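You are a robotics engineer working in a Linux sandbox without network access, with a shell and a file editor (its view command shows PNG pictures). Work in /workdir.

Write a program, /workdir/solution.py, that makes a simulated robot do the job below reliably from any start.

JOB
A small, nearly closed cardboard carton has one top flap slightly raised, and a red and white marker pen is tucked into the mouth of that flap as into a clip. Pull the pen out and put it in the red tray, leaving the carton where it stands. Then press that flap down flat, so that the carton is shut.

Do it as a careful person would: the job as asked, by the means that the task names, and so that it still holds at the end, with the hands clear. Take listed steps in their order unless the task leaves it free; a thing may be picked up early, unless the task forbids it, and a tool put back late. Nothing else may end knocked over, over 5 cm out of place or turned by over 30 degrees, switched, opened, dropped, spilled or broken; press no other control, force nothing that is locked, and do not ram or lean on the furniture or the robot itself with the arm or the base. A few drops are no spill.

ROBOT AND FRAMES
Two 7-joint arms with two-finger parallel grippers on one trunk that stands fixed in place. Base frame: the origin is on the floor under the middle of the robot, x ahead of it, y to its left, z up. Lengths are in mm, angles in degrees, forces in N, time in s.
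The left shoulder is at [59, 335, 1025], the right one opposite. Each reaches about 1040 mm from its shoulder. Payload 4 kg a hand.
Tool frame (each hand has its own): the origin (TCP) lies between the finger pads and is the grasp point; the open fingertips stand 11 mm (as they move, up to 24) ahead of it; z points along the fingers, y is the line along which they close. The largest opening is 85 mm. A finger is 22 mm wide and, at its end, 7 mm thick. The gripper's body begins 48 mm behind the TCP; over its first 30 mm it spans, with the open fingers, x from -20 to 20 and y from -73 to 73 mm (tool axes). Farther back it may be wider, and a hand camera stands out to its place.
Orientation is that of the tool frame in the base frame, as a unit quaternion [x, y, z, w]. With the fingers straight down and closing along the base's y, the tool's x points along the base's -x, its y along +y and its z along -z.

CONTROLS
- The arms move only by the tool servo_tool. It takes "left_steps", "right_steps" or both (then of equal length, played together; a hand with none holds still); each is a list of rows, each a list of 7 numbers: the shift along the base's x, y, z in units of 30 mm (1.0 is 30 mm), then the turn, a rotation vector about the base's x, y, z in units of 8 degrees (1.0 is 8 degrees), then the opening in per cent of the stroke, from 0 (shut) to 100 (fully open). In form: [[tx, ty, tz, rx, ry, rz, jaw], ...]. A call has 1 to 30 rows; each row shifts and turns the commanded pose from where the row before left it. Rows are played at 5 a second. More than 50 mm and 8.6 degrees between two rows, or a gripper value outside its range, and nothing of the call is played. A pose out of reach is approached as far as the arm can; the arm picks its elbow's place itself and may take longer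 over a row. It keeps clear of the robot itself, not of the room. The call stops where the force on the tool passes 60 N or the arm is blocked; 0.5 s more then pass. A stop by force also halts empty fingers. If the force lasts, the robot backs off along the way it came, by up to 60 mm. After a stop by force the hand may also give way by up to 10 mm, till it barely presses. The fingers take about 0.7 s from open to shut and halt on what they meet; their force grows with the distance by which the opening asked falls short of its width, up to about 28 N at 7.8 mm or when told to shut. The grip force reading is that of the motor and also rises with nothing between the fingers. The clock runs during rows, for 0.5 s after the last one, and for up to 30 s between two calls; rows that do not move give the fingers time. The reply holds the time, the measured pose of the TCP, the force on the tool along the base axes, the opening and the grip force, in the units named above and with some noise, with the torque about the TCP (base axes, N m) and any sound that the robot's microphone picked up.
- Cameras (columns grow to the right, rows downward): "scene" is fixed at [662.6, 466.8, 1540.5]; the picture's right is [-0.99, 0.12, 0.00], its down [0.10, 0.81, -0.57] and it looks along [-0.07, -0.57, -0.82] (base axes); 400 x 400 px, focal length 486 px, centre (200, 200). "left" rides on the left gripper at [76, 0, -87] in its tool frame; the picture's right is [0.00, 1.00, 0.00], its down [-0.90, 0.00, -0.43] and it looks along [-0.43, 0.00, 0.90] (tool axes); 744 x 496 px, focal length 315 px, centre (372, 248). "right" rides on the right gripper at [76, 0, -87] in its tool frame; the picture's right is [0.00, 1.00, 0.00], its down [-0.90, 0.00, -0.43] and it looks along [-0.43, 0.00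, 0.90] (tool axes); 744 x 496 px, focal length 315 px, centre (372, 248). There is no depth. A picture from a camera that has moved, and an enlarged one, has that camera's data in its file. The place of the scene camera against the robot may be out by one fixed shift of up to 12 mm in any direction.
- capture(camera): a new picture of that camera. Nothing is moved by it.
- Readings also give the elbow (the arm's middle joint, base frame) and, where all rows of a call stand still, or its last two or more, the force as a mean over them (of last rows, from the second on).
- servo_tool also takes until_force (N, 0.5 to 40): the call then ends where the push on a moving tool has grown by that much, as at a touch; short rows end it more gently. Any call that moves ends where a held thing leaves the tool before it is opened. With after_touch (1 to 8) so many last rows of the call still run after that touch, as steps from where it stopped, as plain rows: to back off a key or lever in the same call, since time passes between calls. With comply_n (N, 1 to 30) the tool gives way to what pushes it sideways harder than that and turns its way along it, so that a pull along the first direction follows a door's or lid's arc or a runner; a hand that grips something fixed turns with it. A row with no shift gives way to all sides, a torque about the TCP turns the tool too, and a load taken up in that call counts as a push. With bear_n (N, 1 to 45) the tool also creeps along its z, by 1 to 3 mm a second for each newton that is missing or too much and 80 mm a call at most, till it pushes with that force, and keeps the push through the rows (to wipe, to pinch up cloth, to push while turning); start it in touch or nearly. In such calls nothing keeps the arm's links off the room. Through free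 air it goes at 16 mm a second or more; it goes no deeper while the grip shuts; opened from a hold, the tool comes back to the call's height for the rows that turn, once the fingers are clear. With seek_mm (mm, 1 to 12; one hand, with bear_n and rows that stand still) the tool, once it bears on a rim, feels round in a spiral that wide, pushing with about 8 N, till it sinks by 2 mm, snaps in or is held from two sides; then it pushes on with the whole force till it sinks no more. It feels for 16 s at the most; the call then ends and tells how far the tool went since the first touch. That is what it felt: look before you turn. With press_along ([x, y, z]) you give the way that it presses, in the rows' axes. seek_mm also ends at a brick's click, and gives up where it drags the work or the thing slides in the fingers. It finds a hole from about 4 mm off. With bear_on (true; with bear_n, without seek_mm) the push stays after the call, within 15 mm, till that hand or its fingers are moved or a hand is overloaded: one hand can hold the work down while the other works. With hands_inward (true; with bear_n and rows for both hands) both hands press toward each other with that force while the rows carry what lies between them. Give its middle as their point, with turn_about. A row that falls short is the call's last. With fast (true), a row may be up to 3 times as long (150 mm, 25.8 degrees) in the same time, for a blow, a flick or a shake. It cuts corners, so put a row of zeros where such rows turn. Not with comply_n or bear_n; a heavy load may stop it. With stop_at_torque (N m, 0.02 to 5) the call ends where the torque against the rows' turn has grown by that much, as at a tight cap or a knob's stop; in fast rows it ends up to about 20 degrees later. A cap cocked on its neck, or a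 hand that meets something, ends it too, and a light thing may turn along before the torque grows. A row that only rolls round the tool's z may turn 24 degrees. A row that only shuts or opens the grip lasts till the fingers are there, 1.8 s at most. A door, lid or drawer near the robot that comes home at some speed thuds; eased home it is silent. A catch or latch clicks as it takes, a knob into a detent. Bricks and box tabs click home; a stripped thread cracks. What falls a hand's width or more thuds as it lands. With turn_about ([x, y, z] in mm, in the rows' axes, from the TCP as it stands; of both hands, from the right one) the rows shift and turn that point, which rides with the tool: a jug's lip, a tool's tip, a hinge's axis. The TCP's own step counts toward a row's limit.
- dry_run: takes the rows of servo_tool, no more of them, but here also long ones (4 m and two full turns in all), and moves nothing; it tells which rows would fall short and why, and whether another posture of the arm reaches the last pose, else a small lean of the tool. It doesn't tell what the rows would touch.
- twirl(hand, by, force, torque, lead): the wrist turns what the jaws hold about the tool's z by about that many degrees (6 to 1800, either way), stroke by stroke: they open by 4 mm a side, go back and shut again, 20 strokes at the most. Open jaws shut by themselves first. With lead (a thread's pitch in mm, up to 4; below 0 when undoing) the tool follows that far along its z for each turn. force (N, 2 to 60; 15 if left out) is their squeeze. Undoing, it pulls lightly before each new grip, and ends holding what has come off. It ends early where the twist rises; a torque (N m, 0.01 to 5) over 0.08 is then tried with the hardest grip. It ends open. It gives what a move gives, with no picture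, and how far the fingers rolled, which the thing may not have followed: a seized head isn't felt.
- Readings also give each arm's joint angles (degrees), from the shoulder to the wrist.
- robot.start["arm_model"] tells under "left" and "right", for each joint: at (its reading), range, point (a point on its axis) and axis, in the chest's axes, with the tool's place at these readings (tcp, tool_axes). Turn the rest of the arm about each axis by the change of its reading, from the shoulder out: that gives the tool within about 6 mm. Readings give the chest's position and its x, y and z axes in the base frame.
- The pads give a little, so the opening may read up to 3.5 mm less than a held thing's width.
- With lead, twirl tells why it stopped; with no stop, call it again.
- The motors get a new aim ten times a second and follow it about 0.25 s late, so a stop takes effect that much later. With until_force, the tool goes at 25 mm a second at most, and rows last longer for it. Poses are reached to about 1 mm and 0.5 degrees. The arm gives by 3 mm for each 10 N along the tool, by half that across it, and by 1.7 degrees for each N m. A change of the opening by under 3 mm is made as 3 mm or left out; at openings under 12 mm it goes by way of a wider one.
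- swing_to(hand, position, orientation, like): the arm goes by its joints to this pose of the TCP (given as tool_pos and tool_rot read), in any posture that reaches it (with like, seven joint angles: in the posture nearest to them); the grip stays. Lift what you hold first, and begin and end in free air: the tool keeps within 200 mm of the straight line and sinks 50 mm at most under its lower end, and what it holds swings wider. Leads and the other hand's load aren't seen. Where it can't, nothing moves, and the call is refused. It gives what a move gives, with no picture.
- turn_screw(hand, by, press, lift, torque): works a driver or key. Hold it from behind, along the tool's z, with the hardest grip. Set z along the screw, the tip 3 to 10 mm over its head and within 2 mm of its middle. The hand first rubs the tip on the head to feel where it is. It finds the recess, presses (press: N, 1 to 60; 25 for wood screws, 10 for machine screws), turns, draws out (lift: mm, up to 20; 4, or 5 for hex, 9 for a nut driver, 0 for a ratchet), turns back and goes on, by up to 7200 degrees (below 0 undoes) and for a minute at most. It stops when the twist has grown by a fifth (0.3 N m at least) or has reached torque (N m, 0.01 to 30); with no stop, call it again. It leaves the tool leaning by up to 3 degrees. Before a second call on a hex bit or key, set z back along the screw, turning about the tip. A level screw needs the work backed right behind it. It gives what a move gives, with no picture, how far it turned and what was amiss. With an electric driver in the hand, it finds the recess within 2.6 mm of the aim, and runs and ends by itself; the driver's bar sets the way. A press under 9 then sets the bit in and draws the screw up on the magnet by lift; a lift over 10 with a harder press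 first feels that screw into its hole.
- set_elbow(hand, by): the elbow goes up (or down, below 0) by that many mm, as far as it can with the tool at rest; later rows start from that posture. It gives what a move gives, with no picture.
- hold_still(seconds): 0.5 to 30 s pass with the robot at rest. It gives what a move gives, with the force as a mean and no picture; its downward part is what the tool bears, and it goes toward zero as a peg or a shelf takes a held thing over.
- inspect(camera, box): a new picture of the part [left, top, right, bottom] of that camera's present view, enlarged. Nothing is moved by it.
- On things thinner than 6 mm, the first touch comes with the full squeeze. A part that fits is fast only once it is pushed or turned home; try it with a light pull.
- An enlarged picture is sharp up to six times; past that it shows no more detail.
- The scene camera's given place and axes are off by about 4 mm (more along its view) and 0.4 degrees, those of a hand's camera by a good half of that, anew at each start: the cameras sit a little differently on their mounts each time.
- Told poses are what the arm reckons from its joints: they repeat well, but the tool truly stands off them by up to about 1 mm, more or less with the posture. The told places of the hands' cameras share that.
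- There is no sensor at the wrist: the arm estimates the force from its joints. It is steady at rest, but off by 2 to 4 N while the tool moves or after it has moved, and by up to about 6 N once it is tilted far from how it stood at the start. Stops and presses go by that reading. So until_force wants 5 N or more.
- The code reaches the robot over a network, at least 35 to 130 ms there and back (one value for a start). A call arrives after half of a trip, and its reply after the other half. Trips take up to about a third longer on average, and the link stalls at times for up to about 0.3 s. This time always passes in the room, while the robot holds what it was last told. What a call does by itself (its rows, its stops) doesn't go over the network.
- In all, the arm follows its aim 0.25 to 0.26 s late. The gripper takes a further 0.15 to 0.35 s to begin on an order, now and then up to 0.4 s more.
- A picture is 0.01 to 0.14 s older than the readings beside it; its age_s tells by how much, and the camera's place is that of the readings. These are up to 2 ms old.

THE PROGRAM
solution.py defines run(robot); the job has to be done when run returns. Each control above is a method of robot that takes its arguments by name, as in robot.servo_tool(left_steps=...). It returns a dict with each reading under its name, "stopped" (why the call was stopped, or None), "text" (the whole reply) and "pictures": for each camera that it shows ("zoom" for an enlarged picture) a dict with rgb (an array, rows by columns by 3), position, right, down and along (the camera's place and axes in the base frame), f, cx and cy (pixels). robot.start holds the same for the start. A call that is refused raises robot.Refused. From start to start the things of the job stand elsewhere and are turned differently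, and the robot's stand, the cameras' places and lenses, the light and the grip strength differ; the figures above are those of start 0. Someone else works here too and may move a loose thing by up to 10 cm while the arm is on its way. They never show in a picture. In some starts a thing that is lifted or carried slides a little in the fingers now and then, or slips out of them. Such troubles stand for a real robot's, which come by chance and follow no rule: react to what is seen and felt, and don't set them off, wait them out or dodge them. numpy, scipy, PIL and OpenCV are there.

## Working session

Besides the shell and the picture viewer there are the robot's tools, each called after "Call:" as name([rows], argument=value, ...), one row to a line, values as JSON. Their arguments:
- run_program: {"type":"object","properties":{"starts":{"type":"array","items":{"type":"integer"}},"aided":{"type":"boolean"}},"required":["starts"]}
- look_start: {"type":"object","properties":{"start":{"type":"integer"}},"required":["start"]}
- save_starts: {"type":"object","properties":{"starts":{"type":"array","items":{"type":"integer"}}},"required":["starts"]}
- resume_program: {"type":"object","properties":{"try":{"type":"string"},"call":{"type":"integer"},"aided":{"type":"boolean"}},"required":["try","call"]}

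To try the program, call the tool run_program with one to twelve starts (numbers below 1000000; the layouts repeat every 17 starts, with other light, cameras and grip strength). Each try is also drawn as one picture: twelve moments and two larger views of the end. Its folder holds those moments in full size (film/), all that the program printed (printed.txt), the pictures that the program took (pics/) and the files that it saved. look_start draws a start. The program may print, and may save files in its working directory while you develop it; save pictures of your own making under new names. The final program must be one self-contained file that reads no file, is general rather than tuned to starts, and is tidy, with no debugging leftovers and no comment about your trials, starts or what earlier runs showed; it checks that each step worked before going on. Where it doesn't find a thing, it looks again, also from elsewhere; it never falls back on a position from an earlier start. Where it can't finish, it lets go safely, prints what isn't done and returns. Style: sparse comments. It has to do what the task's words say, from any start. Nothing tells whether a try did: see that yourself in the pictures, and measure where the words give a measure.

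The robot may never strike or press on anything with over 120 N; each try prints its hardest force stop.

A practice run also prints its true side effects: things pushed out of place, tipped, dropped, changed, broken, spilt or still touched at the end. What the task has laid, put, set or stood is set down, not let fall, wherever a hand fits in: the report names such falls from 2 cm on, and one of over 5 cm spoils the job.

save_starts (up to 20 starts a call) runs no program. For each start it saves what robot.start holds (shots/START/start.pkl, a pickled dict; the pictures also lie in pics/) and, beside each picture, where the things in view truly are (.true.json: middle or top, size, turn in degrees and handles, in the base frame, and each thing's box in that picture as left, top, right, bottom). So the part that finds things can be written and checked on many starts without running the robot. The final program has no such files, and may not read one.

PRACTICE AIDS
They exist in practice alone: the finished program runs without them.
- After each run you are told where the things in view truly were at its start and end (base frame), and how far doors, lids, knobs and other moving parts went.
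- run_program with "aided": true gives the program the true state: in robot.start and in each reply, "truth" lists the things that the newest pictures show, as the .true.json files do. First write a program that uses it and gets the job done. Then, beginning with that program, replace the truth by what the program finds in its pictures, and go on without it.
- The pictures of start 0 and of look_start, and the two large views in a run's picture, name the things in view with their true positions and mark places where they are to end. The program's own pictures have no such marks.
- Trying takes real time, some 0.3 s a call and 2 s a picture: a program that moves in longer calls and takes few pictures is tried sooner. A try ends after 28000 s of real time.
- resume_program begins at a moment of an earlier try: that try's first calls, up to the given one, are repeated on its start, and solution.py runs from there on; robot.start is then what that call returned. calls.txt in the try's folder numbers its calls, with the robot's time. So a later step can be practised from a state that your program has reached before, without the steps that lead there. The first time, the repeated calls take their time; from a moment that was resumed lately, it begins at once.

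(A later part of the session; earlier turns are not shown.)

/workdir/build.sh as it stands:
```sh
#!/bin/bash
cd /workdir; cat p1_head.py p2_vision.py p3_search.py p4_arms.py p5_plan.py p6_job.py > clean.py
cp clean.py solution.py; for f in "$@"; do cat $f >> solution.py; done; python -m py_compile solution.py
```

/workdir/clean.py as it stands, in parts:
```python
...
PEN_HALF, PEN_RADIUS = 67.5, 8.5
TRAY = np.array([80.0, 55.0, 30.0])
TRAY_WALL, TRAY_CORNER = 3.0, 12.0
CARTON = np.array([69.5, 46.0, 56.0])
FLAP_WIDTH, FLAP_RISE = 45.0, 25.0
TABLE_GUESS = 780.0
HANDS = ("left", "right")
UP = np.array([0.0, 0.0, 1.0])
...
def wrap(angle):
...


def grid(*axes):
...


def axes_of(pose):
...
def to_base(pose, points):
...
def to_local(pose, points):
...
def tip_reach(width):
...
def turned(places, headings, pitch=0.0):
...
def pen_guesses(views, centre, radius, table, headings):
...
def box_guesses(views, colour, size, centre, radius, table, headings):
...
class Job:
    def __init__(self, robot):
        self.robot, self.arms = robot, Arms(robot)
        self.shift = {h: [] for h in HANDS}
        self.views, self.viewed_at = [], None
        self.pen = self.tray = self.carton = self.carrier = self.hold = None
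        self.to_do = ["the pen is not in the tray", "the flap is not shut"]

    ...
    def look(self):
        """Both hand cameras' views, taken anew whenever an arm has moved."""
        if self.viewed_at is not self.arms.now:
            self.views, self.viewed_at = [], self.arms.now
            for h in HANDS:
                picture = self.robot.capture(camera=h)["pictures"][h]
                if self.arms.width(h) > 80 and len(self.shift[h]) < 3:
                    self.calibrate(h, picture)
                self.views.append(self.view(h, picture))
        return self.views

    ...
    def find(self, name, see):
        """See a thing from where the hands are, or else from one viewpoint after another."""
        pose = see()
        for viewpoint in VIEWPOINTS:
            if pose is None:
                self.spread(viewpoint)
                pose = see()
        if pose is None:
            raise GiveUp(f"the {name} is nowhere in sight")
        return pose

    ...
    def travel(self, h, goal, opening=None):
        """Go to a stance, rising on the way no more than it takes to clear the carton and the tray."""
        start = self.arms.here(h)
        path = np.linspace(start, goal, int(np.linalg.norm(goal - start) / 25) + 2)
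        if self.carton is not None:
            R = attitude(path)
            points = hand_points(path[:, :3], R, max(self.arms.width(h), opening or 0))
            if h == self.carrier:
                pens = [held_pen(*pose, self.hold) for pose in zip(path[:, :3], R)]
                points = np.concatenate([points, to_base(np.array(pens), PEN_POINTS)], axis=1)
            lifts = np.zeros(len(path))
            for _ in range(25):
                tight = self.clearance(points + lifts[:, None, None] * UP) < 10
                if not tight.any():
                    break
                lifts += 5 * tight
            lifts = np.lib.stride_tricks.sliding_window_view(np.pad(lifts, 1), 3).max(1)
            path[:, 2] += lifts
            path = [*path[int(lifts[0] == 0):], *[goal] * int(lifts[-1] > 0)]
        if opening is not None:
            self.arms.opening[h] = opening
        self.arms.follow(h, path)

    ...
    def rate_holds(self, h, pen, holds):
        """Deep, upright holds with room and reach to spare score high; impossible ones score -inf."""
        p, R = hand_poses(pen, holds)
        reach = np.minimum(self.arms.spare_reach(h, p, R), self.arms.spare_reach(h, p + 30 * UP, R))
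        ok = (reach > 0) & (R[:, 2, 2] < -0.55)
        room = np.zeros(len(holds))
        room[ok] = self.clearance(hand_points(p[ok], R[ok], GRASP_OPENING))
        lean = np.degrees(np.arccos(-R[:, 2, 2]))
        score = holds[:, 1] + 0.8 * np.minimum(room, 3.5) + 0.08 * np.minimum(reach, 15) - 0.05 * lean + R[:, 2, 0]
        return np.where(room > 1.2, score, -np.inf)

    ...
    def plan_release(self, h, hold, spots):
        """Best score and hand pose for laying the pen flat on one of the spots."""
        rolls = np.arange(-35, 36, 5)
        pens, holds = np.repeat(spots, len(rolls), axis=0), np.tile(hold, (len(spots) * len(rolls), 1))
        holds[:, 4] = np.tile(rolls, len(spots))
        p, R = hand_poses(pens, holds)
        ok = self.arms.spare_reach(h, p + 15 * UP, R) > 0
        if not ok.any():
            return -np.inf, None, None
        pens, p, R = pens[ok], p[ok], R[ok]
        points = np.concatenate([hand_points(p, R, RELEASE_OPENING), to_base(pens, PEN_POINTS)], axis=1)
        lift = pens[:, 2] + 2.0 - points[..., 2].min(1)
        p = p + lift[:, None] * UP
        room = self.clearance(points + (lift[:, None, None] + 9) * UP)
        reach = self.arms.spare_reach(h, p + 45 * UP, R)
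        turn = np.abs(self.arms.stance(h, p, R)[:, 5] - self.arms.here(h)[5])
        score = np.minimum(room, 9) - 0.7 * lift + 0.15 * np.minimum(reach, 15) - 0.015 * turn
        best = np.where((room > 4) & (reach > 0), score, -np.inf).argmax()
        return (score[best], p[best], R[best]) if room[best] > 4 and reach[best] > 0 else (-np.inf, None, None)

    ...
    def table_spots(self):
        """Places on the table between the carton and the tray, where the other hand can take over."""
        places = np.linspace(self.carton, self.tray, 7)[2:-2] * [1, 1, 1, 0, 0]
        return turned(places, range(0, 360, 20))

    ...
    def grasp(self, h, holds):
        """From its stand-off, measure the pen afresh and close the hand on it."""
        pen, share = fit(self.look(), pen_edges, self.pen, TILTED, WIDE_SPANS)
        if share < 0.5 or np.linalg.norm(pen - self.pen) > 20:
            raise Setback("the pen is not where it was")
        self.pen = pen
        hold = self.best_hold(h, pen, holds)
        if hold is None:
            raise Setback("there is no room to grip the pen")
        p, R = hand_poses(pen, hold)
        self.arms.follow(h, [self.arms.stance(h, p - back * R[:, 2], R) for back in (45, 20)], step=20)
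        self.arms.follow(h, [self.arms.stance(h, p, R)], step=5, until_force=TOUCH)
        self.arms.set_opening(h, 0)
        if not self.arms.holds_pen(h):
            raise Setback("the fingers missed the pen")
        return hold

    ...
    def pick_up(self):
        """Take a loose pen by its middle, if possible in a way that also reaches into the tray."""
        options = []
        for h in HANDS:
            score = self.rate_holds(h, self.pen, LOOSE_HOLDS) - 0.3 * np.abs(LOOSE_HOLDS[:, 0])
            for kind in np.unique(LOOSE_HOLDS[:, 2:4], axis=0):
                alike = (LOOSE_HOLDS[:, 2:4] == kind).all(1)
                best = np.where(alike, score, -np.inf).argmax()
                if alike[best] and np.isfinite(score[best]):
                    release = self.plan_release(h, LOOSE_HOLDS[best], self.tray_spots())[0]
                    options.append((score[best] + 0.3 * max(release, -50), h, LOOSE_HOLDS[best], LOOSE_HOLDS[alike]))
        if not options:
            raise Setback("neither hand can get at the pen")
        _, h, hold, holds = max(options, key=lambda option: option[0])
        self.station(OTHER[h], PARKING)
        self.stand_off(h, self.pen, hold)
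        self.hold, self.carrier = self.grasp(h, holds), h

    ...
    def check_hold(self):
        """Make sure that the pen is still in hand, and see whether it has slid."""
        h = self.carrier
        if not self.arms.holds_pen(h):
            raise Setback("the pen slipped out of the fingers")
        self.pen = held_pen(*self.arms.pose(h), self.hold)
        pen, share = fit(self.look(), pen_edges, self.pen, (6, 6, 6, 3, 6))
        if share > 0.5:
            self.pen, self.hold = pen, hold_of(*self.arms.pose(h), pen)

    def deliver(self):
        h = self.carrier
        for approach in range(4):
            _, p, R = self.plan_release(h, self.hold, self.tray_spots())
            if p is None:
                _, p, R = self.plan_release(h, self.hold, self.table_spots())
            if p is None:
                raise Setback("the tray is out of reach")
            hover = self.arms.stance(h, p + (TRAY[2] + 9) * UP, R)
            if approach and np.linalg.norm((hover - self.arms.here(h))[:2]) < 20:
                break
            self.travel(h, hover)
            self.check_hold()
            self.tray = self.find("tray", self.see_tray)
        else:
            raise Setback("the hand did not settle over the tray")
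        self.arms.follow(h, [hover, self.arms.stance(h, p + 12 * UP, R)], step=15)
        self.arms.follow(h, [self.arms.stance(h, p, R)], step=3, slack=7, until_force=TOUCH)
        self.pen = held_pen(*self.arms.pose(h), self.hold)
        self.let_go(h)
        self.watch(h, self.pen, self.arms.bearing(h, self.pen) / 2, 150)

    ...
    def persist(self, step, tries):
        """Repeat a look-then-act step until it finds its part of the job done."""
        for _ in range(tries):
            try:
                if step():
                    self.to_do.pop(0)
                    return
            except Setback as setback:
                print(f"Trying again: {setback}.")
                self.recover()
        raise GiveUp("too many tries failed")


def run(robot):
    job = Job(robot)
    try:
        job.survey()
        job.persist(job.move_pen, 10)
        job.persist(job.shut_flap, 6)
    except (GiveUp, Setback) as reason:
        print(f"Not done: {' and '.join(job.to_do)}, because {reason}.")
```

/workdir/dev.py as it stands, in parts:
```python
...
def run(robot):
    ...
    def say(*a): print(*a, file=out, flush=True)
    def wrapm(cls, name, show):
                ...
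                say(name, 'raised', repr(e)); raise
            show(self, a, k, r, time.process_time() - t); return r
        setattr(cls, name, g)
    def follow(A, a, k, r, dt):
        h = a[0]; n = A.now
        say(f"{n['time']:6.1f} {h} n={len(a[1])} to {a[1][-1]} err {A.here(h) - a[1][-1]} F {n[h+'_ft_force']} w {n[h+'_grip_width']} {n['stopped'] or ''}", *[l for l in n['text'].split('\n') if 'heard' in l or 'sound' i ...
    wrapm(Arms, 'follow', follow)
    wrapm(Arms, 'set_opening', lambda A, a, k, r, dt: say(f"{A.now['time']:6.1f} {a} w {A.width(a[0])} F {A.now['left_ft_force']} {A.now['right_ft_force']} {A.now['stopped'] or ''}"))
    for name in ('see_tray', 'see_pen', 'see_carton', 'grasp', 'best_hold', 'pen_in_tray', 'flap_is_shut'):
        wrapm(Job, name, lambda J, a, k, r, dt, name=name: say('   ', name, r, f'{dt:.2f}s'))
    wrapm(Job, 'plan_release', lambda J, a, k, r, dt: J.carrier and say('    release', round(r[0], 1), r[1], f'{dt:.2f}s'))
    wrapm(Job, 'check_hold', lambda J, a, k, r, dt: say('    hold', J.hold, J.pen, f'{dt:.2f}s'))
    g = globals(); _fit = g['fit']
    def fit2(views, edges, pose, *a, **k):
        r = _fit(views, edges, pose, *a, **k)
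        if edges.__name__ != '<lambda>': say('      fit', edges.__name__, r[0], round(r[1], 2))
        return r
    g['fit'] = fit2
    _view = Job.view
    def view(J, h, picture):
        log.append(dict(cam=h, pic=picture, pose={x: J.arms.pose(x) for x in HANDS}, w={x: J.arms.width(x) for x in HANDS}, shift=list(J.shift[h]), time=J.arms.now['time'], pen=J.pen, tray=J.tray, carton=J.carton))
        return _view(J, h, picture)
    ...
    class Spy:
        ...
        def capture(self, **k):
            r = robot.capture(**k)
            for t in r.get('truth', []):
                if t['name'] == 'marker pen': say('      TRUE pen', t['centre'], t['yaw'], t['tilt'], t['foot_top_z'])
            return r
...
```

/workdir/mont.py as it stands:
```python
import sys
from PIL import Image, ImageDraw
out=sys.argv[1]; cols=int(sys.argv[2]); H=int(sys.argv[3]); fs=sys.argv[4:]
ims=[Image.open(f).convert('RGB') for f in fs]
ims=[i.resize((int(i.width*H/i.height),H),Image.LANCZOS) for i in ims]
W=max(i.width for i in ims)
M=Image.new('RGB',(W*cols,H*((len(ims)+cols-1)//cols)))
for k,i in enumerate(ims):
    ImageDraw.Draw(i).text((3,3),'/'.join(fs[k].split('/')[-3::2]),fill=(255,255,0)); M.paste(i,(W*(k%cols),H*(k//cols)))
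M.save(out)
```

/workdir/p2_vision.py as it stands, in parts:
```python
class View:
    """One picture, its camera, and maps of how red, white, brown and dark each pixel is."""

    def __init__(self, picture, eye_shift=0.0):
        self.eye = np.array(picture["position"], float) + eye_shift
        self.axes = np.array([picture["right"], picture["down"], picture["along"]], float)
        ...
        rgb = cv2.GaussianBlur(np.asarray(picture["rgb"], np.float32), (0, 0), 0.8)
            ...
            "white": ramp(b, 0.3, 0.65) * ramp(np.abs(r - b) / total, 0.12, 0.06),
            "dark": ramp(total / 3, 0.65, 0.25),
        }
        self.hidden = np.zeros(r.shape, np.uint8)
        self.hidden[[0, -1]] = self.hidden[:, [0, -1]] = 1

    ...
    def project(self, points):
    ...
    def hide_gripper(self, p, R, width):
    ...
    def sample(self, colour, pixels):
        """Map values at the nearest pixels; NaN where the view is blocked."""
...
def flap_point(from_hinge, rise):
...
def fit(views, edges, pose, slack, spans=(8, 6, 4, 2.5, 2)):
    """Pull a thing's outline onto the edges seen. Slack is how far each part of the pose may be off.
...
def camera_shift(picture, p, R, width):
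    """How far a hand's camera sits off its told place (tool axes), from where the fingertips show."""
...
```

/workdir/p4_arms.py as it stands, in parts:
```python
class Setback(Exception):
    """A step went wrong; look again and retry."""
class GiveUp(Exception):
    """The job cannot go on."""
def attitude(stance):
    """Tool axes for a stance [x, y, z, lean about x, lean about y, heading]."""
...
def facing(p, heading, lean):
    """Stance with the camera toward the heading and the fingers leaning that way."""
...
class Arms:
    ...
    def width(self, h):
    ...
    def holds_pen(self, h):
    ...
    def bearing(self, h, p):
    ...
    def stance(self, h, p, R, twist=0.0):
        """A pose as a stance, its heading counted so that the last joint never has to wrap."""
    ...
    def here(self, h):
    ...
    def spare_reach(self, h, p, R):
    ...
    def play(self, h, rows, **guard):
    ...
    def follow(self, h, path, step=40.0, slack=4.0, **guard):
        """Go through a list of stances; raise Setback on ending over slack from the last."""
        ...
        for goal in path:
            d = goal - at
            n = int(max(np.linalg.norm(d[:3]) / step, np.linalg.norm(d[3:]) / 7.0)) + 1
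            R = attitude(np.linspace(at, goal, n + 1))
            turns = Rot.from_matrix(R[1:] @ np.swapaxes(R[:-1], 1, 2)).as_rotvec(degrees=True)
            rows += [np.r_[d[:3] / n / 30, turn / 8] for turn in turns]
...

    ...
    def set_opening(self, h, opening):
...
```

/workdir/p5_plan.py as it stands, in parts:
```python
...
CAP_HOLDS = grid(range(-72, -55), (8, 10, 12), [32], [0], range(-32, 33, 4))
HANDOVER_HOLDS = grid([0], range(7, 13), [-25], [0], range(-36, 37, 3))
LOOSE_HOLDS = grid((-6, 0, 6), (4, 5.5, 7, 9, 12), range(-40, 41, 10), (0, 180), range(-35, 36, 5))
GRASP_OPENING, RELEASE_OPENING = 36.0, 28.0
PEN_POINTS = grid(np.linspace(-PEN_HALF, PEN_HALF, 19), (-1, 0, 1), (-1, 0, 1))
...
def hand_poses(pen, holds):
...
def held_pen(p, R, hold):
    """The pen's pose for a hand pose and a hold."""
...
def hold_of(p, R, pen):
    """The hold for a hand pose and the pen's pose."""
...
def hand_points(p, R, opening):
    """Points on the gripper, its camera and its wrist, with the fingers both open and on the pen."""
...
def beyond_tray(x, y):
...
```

View /workdir/runs/009_start1/film.png

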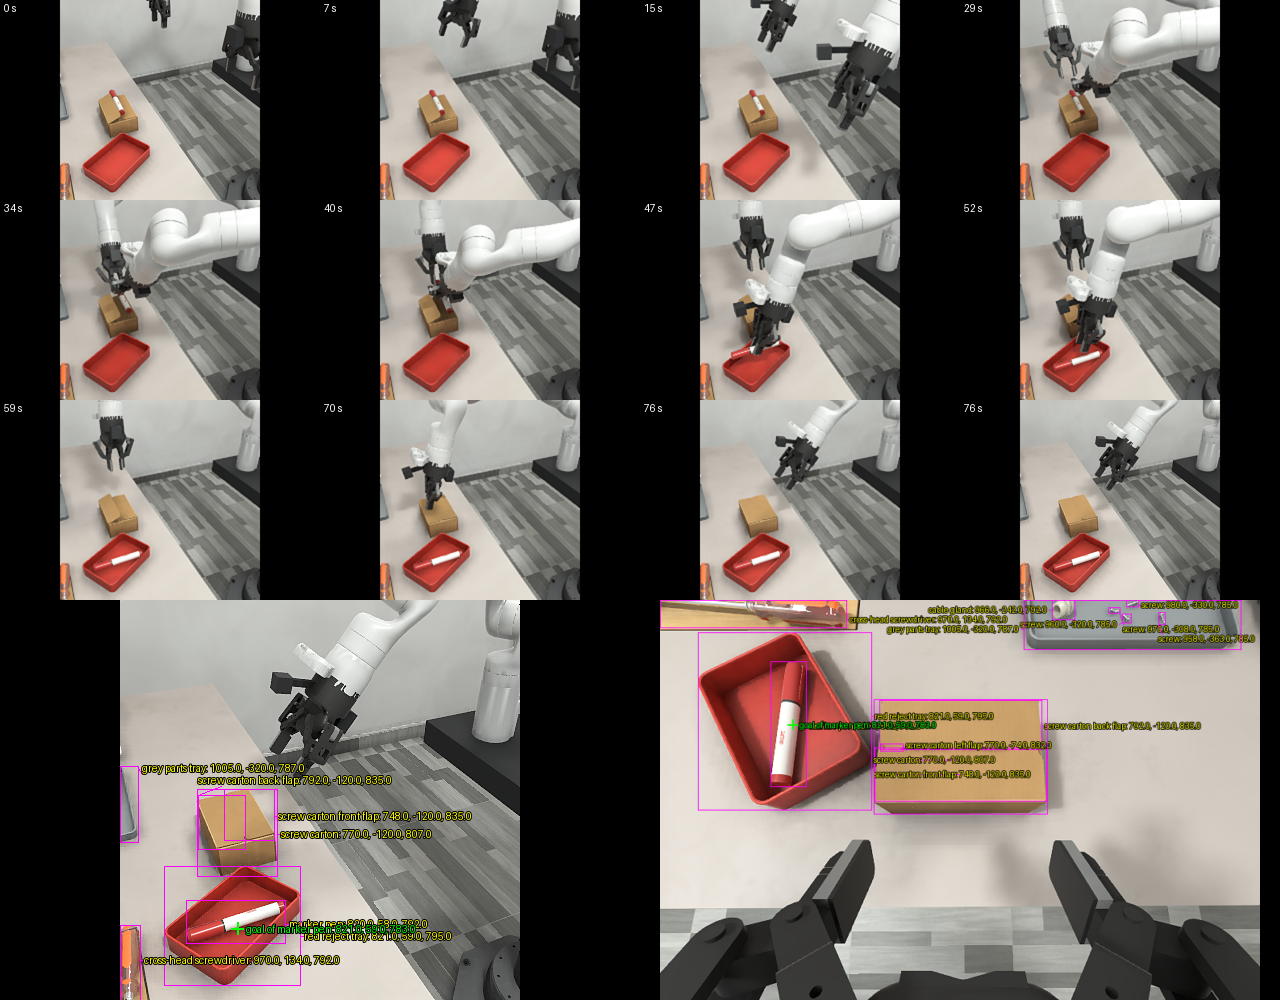

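```bash
cd /workdir/runs/009_start1/pics && python ../../../mont.py ../../../m.png 3 420 021_left.png 031_left.png 032_right.png 039_left.png 046_zoom.png 059_zoom.png; python -c "
from PIL import Image; print(Image.open('046_zoom.png').size)"; cat 046_zoom.json
```

```text
(744, 496)
{"position": [679.0, -119.2, 1038.1], "right": [0.0016, -1.0, -0.0027], "down": [-0.9765, -0.0009, -0.2157], "along": [0.2157, 0.0029, -0.9765], "f": 976.1, "cx": 365.8, "cy": 449.5, "age_s": 0.04}
```

View /workdir/m.png

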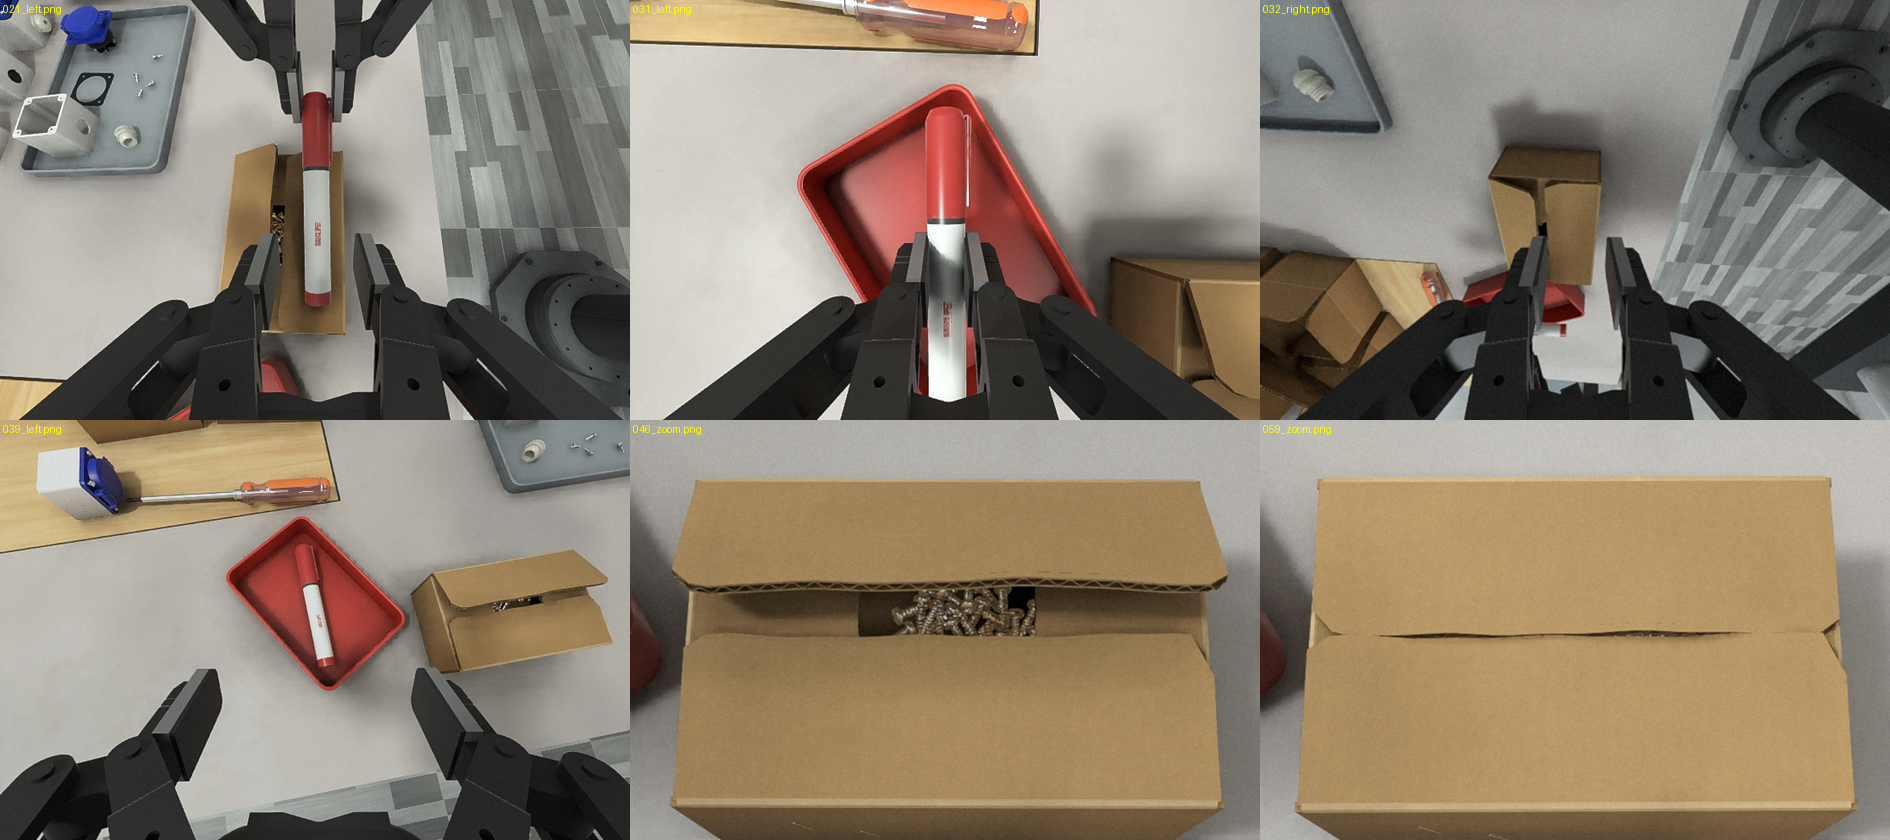

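```bash
cd /workdir && python - <<'E'
s=open('p2_vision.py').read()
s=s.replace('''            "dark": ramp(total / 3, 0.65, 0.25),
''','''            "dark": ramp(total / 3, 0.65, 0.25),
            "light": total / 3,
''')
s=s.replace("maps of how red, white, brown and dark each pixel is","maps of how red, brown, white, dark and light each pixel is")
open('p2_vision.py','w').write(s)
E
cat > p6_job.py <<'E'
SIDE = {"left": 1, "right": -1}
OTHER = {"left": "right", "right": "left"}
VIEWPOINTS = [(700, 215, 1010), (590, 160, 1050), (700, 360, 1080), (770, 160, 1060)]
PARKING = (520, 330, 1080)
WORKSPACE = np.array([750.0, 0.0]), 600.0
FLAT, TILTED = (25, 25, 25, 25, 0.01), (25, 25, 25, 25, 10)
WIDE_SPANS = (14, 10, 6, 4, 2.5, 2)
TOUCH = 8.0
SHUT_SEAM = 1.3


class Job:
    def __init__(self, robot):
        self.robot, self.arms = robot, Arms(robot)
        self.eye_shifts = {h: [] for h in HANDS}
        self.views, self.viewed_at = [], None
        self.pen = self.tray = self.carton = self.carrier = self.hold = None
        self.to_do = ["the pen is not in the tray", "the flap is not shut"]

    # Seeing

    def calibrate(self, h, picture):
        shift, share = camera_shift(picture, *self.arms.pose(h), self.arms.width(h))
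        if share > 0.75:
            self.eye_shifts[h].append(shift)

    def view(self, h, picture):
        view = View(picture, self.arms.pose(h)[1] @ np.median(self.eye_shifts[h] or [np.zeros(3)], axis=0))
        for hand in HANDS:
            view.hide_gripper(*self.arms.pose(hand), self.arms.width(hand))
        return view

    def look(self):
        """Both hand cameras' views, taken anew whenever an arm has moved."""
        if self.viewed_at is not self.arms.now:
            self.views, self.viewed_at = [], self.arms.now
            for h in HANDS:
                picture = self.robot.capture(camera=h)["pictures"][h]
                if self.arms.width(h) > 80 and len(self.eye_shifts[h]) < 3:
                    self.calibrate(h, picture)
                self.views.append(self.view(h, picture))
        return self.views

    def locate(self, name, edges, slack, guesses, least):
        """Follow a thing from where it last was, or else search for it; tell whether it was seen."""
        last = getattr(self, name)
        fits = [] if last is None else [fit(self.look(), edges, last, slack, WIDE_SPANS)]
        if not fits or fits[0][1] < 0.8:
            fits += [fit(self.look(), edges, guess, slack, WIDE_SPANS) for guess in guesses()]
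        pose, share = max(fits, key=lambda f: f[1] - 0.003 * abs(f[0][4]), default=(None, 0))
        if share >= least:
            setattr(self, name, pose)
        return share >= least

    def table(self):
        return TABLE_GUESS if self.tray is None else self.tray[2]

    def see_tray(self):
        guesses = lambda: box_guesses(self.look(), "red", TRAY, *WORKSPACE, self.table(), range(0, 180, 6))
        return self.locate("tray", tray_edges, FLAT, guesses, 0.65)

    def see_carton(self):
        first = self.carton is None
        near, radius = (self.pen, 50) if first else (self.carton, 130)
        headings = near[3] + np.arange(-36, 37, 6)
        guesses = lambda: box_guesses(self.look(), "brown", CARTON, near, radius, self.table(), headings)
        seen = self.locate("carton", carton_edges, FLAT, guesses, 0.55)
        # The tucked pen lies on the flat flap, so the raised one's hinge is across from it.
        if seen and first and to_local(self.carton, self.pen[:3])[1] > 0:
            self.carton[3] += 180
        return seen

    def see_pen(self):
        nearby = lambda: pen_guesses(self.look(), self.pen, 100, self.table(), self.pen[3] + np.arange(-60, 61, 4))
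        anywhere = lambda: pen_guesses(self.look(), *WORKSPACE, self.table(), np.arange(0, 360, 4))
        return (self.pen is not None and self.locate("pen", pen_edges, TILTED, nearby, 0.55)
                or self.locate("pen", pen_edges, TILTED, anywhere, 0.5))

    def find(self, name):
        """See a thing from where the hands are, or else from one viewpoint after another."""
        see = {"pen": self.see_pen, "tray": self.see_tray, "carton": self.see_carton}[name]
        if see():
            return
        for viewpoint in VIEWPOINTS:
            self.spread(viewpoint)
            if see():
                return
        raise GiveUp(f"the {name} is nowhere in sight")

    def survey(self):
        for h in HANDS:
            self.calibrate(h, self.robot.start["pictures"][h])
        self.spread(VIEWPOINTS[0])
        for name in ("tray", "pen", "carton"):
            self.find(name)

    # Moving

    def clearance(self, points):
        return clearance(points, self.carton, self.tray)

    def travel(self, h, goal, opening=None):
        """Go to a stance, rising on the way no more than it takes to clear the carton and the tray."""
        start = self.arms.here(h)
        path = np.linspace(start, goal, int(np.linalg.norm(goal - start) / 25) + 2)
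        if h != self.carrier and opening is not None:
            self.arms.opening[h] = opening
        lifts = np.zeros(len(path))
        if self.carton is not None:
            R = attitude(path)
            points = hand_points(path[:, :3], R, max(self.arms.width(h), self.arms.opening[h]))
            if h == self.carrier:
                pens = [held_pen(*pose, self.hold) for pose in zip(path[:, :3], R)]
                points = np.concatenate([points, to_base(np.array(pens), PEN_POINTS)], axis=1)
            for _ in range(20):
                lifts += 6 * (self.clearance(points + lifts[:, None, None] * UP) < 10)
        path[:, 2] += np.lib.stride_tricks.sliding_window_view(np.pad(lifts, 1), 3).max(1)
        self.arms.follow(h, [*path, goal])

    def station(self, h, place):
        self.travel(h, facing(np.multiply(place, (1, SIDE[h], 1)), 0, 30), WIDE_OPEN)

    def spread(self, place):
        """Send the hands to a viewpoint and its mirror image, the one farther out first."""
        for h in sorted(HANDS, key=lambda h: -SIDE[h] * self.arms.pose(h)[0][1]):
            self.station(h, place)

    def watch(self, h, thing, heading):
        way = np.array([np.cos(np.radians(heading)), np.sin(np.radians(heading)), 0])
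        self.travel(h, facing(thing[:3] - 95 * way + 145 * UP, heading, 38), WIDE_OPEN)

    def let_go(self, h):
        self.arms.set_opening(h, max(RELEASE_OPENING, self.arms.opening[h]))
        if h == self.carrier:
            self.carrier = None
        self.arms.shift(h, -50 * self.arms.pose(h)[1][:, 2], step=20, slack=np.inf)

    def recover(self):
        """After a setback, draw back every hand that isn't carrying the pen."""
        if self.carrier and not self.arms.holds_pen(self.carrier):
            self.carrier = None
        for h in HANDS:
            if h != self.carrier and self.arms.opening[h] < WIDE_OPEN:
                self.let_go(h)

    def withdraw(self):
        if self.carrier:
            down = (self.table() - self.arms.pose(self.carrier)[0][2]) * UP
            self.arms.shift(self.carrier, down, step=5, slack=np.inf, until_force=TOUCH)
            self.carrier = None
        self.recover()
        for h in HANDS:
            self.arms.shift(h, 40 * UP, slack=np.inf)

    # Planning

    def rate_holds(self, h, pen, holds):
        """Deep, upright holds with room and reach to spare score high; impossible ones score -inf."""
        p, R = hand_poses(pen, holds)
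        reach = np.minimum(self.arms.spare_reach(h, p, R), self.arms.spare_reach(h, p + 30 * UP, R))
        ok = (reach > 0) & (R[:, 2, 2] < -0.55)
        room = np.zeros(len(holds))
        room[ok] = self.clearance(hand_points(p[ok], R[ok], GRASP_OPENING))
        lean = np.degrees(np.arccos(np.minimum(-R[:, 2, 2], 1)))
        score = holds[:, 1] - 0.3 * np.abs(holds[:, 0]) - 0.05 * lean + R[:, 2, 0]
        return np.where(room > 1.2, score + 0.8 * np.minimum(room, 3.5) + 0.08 * np.minimum(reach, 15), -np.inf)

    def best_hold(self, h, pen, holds):
        score = self.rate_holds(h, pen, holds)
        return holds[score.argmax()] if np.isfinite(score.max()) else None

    def plan_release(self, h, hold, spots):
        """Best score and hand pose for laying the pen flat on one of the spots."""
        rolls = np.arange(-35, 36, 5)
        pens, holds = np.repeat(spots, len(rolls), axis=0), np.tile(hold, (len(spots) * len(rolls), 1))
        holds[:, 4] = np.tile(rolls, len(spots))
        p, R = hand_poses(pens, holds)
        points = np.concatenate([hand_points(p, R, RELEASE_OPENING), to_base(pens, PEN_POINTS)], axis=1)
        lift = pens[:, 2] + 2.0 - points[..., 2].min(1)
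        p = p + lift[:, None] * UP
        reach = np.minimum(self.arms.spare_reach(h, p, R), self.arms.spare_reach(h, p + 45 * UP, R))
        room = np.zeros(len(p))
        room[reach > 0] = self.clearance((points + (lift[:, None, None] + 9) * UP)[reach > 0])
        turn = np.abs(self.arms.stance(h, p, R)[:, 5] - self.arms.here(h)[5])
        score = np.minimum(room, 9) - 0.7 * lift + 0.15 * np.minimum(reach, 15) - 0.015 * turn
        score[room < 4] = -np.inf
        return score.max(), p[score.argmax()], R[score.argmax()]

    def tray_spots(self):
        return turned(self.tray[None] + [0, 0, TRAY_WALL, 0, 0], grid((0, 180), range(-30, 31, 6)).sum(1))

    def table_spots(self):
        """Places on the table between the carton and the tray, where the other hand can take over."""
        return turned(np.linspace(self.carton, self.tray, 7)[2:-2] * [1, 1, 1, 0, 0], range(0, 360, 20))

    # Moving the pen

    def stand_off(self, h, pen, hold):
        p, R = hand_poses(pen, hold)
        self.travel(h, self.arms.stance(h, p - 65 * R[:, 2], R), GRASP_OPENING)

    def measure_pen(self):
        pen, share = fit(self.look(), pen_edges, self.pen, TILTED, WIDE_SPANS)
        if share < 0.5 or np.linalg.norm(pen - self.pen) > 20:
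            raise Setback("the pen is not where it was")
        self.pen = pen

    def grasp(self, h, holds):
        """From the stand-off, measure the pen afresh and close the hand on it."""
        self.measure_pen()
        hold = self.best_hold(h, self.pen, holds)
        if hold is None:
            raise Setback("there is no room to grip the pen")
        p, R = hand_poses(self.pen, hold)
        self.arms.follow(h, [self.arms.stance(h, p - back * R[:, 2], R) for back in (45, 20)], step=20)
        self.arms.follow(h, [self.arms.stance(h, p, R)], step=5, until_force=TOUCH)
        self.arms.set_opening(h, 0)
        if not self.arms.holds_pen(h):
            raise Setback("the fingers missed the pen")
        return hold

    def drawn_out(self):
        """The pen's poses when pulled out onto the flat flap and then tilted up on its tail."""
        sideways = min(-0.62 * CARTON[1] - to_local(self.carton, self.pen[:3])[1], 0)
        flat = self.pen + np.r_[sideways * axes_of(self.carton)[:, 1] + UP, 0, 0]
        poses = flat + np.outer((0, 6, 12, 18), [0, 0, 0, 0, 1])
        poses[:, :3] += (axes_of(flat) - axes_of(poses)) @ [PEN_HALF, 0, -PEN_RADIUS]
        return poses

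    def pull_out(self):
        """Pull the pen out by its overhanging cap and offer its middle to the other hand, if that can be done."""
        giver = "right" if axes_of(self.pen)[1, 0] > 0 else "left"
        taker, raised = OTHER[giver], self.drawn_out()[-1]
        holds = CAP_HOLDS[self.arms.spare_reach(giver, *hand_poses(raised, CAP_HOLDS)) > 0]
        give = self.best_hold(giver, self.pen, holds) if len(holds) else None
        take = self.best_hold(taker, raised, HANDOVER_HOLDS)
        tucked = to_local(self.carton, self.pen[:3])[1] > -18
        if give is None or (take is None and not tucked):
            return False
        self.stand_off(giver, self.pen, give)
        if take is not None:
            self.stand_off(taker, raised, take)
        self.see_carton()
        give = self.grasp(giver, holds)
        poses = self.drawn_out()
        path = [self.arms.stance(giver, *hand_poses(pose, give)) for pose in poses]
        self.arms.follow(giver, path[:1], step=5, until_force=2 * TOUCH)
        try:
            if take is not None:
                self.arms.follow(giver, path[1:], step=15)
                self.pen = poses[-1]
                self.take_over(taker)
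        except Setback:
            self.let_go(taker)
            if self.arms.holds_pen(giver):
                self.arms.follow(giver, path[-2::-1], step=5, slack=np.inf, until_force=TOUCH)
            self.pen = poses[0]
            raise
        self.let_go(giver)
        return True

    def take_over(self, h):
        planned = self.grasp(h, HANDOVER_HOLDS)
        self.measure_pen()
        hold = hold_of(*self.arms.pose(h), self.pen)
        if hold[1] < planned[1] - 5:
            raise Setback("the pen sank during the hand-over")
        self.hold, self.carrier = hold, h

    def pick_up(self):
        """Take a loose pen by its middle, if possible in a way that also reaches into the tray."""
        options = []
        for h in HANDS:
            score = self.rate_holds(h, self.pen, LOOSE_HOLDS)
            for kind in np.unique(LOOSE_HOLDS[np.isfinite(score), 2:4], axis=0):
                alike = (LOOSE_HOLDS[:, 2:4] == kind).all(1)
                best = np.where(alike, score, -np.inf).argmax()
                release = self.plan_release(h, LOOSE_HOLDS[best], self.tray_spots())[0]
                options.append((score[best] + 0.3 * max(release, -50), h, LOOSE_HOLDS[best], LOOSE_HOLDS[alike]))
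        if not options:
            raise Setback("neither hand can get at the pen")
        _, h, hold, holds = max(options, key=lambda option: option[0])
        self.station(OTHER[h], PARKING)
        self.stand_off(h, self.pen, hold)
        self.hold, self.carrier = self.grasp(h, holds), h

    def take_pen(self):
        x, y, z = to_local(self.carton, self.pen[:3])
        on_carton = abs(x) < CARTON[0] and abs(y) < CARTON[1] and z > CARTON[2]
        lengthwise = abs(np.sin(np.radians(self.pen[3] - self.carton[3]))) < 0.2
        if not (on_carton and lengthwise and self.pull_out()):
            self.pick_up()

    def deliver(self):
        """Carry the pen low, see the tray afresh from above it, and set the pen down."""
        h = self.carrier
        for approach in range(4):
            score, p, R = self.plan_release(h, self.hold, self.tray_spots())
            if score == -np.inf:
                score, p, R = self.plan_release(h, self.hold, self.table_spots())
            if score == -np.inf:
                raise GiveUp("the tray is out of reach")
            hover = self.arms.stance(h, p + (TRAY[2] + 9) * UP, R)
            if approach and np.linalg.norm(hover - self.arms.here(h)) < 20:
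                break
            self.travel(h, hover)
            self.find("tray")
        else:
            raise Setback("the hand did not settle over the tray")
        if not self.arms.holds_pen(h):
            raise Setback("the pen slipped out of the fingers")
        self.arms.follow(h, [hover, self.arms.stance(h, p + 12 * UP, R)], step=15)
        self.arms.follow(h, [self.arms.stance(h, p, R)], step=3, slack=7, until_force=TOUCH)
        self.pen = held_pen(*self.arms.pose(h), self.hold)
        self.let_go(h)
        self.watch(h, self.pen, self.arms.bearing(h, self.pen) / 2)

    def pen_in_tray(self):
        x, y, z = to_local(self.tray, to_base(self.pen, grid((-60, 60), [0], [0]))).T
        return bool((beyond_tray(x, y) < -TRAY_WALL).all() and (z < TRAY[2]).all())

    def move_pen(self):
        if self.carrier is None:
            self.find("tray")
            self.find("pen")
            if self.pen_in_tray():
                return True
            self.see_carton()
            self.take_pen()
        if self.carrier:
            self.deliver()
        return False

    # Shutting the flap

    def seam_width(self, h):
        """Width of the dark band between the top flaps, which a raised flap shows from the front."""
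        top = to_base(self.carton, grid((-70, 70), (-46, 46), CARTON[2:]))
        view = self.look()[HANDS.index(h)]
        pixels = np.clip(view.project(top), 0, view.hidden.shape[::-1])
        box = [int(v) for v in (*pixels.min(0), *pixels.max(0))]
        view = self.view(h, self.robot.inspect(camera=h, box=box)["pictures"]["zoom"])
        across = np.arange(-30, 35, 0.2)
        points = to_base(self.carton, grid(range(-20, 21, 2), across, CARTON[2:]))
        light = view.sample("light", view.project(points)).reshape(-1, len(across))
        if np.isnan(light).mean() > 0.1:
            raise Setback("the seam is out of sight")
        dark = light < 0.7 * np.nanmedian(light, axis=1, keepdims=True)
        return 0.2 * np.median(dark.sum(1))

    def press_flap(self, h):
        spot = to_base(self.carton, flap_point(0.7 * FLAP_WIDTH, 0)[None])[0]
        for lean in range(15, 51, 5):
            R = attitude(facing(spot, self.carton[3] + 90, lean))
            p = spot - R @ [-11, 0, tip_reach(0)]
            if self.arms.spare_reach(h, p + 50 * UP, R) > 8:
                break
        self.travel(h, self.arms.stance(h, p + 45 * UP, R), 0)
        self.arms.follow(h, [self.arms.stance(h, p + 22 * UP, R)], step=15)
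        self.arms.follow(h, [self.arms.stance(h, p - 8 * UP, R)], step=1.5, slack=14, until_force=TOUCH)
        self.arms.play(h, [np.zeros(6)] * 3)
        self.arms.shift(h, 45 * UP, step=10)

    def shut_flap(self):
        h = min(HANDS, key=lambda h: np.linalg.norm(self.carton[:3] - self.arms.shoulder[h]))
        self.station(OTHER[h], PARKING)
        self.watch(h, self.carton, wrap(self.carton[3] + 90))
        before = self.carton
        self.find("carton")
        if np.linalg.norm(self.carton - before) > 20:
            return False
        if self.seam_width(h) < SHUT_SEAM:
            return True
        self.press_flap(h)
        return False

    def persist(self, step, tries):
        """Repeat a look-then-act step until it finds its part of the job done."""
        for _ in range(tries):
            try:
                if step():
                    self.to_do.pop(0)
                    return
            except Setback as setback:
                print(f"Trying again: {setback}.")
                self.recover()
        raise GiveUp("too many tries failed")


def run(robot):
    job = Job(robot)
    try:
        job.survey()
        job.persist(job.move_pen, 12)
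        job.persist(job.shut_flap, 6)
        print("Done: the pen is in the tray and the flap is shut.")
    except (GiveUp, Setback, robot.Refused) as reason:
        print(f"Not done: {' and '.join(job.to_do)}, because {reason}.")
    job.withdraw()
E
sed -i 's/^GRASP_OPENING, RELEASE_OPENING = 36.0, 28.0/WIDE_OPEN, GRASP_OPENING, RELEASE_OPENING = 85.0, 36.0, 28.0/' p5_plan.py
python - <<'E'
s=open('/workdir/p4_arms.py').read()
s=s.replace('''            d = goal - at
            n =''','''            d = goal - at
            if rows and np.abs(d).max() < 0.01:
                continue
            n =''')
open('/workdir/p4_arms.py','w').write(s)
s=open('/workdir/dev.py').read()
s=s.replace("'flap_is_shut'","'seam_width'").replace("'see_tray', 'see_pen', 'see_carton', ","").replace("J.shift[h]","J.eye_shifts[h]")
s=s.replace("wrapm(Job, 'check_hold'","wrapm(Job, 'take_over'")
s=s.replace("    g = globals();","    wrapm(Job, 'locate', lambda J, a, k, r, dt: say('    see', a[0], r, getattr(J, a[0]), f'{dt:.2f}s'))\n    g = globals();")
s=s.replace("if t['name'] == 'marker pen':","if t['name'] == 'marker pen' and k['camera'] == 'left':")
open('/workdir/dev.py','w').write(s)
E
./build.sh dev.py
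```

```text
(no output)
```

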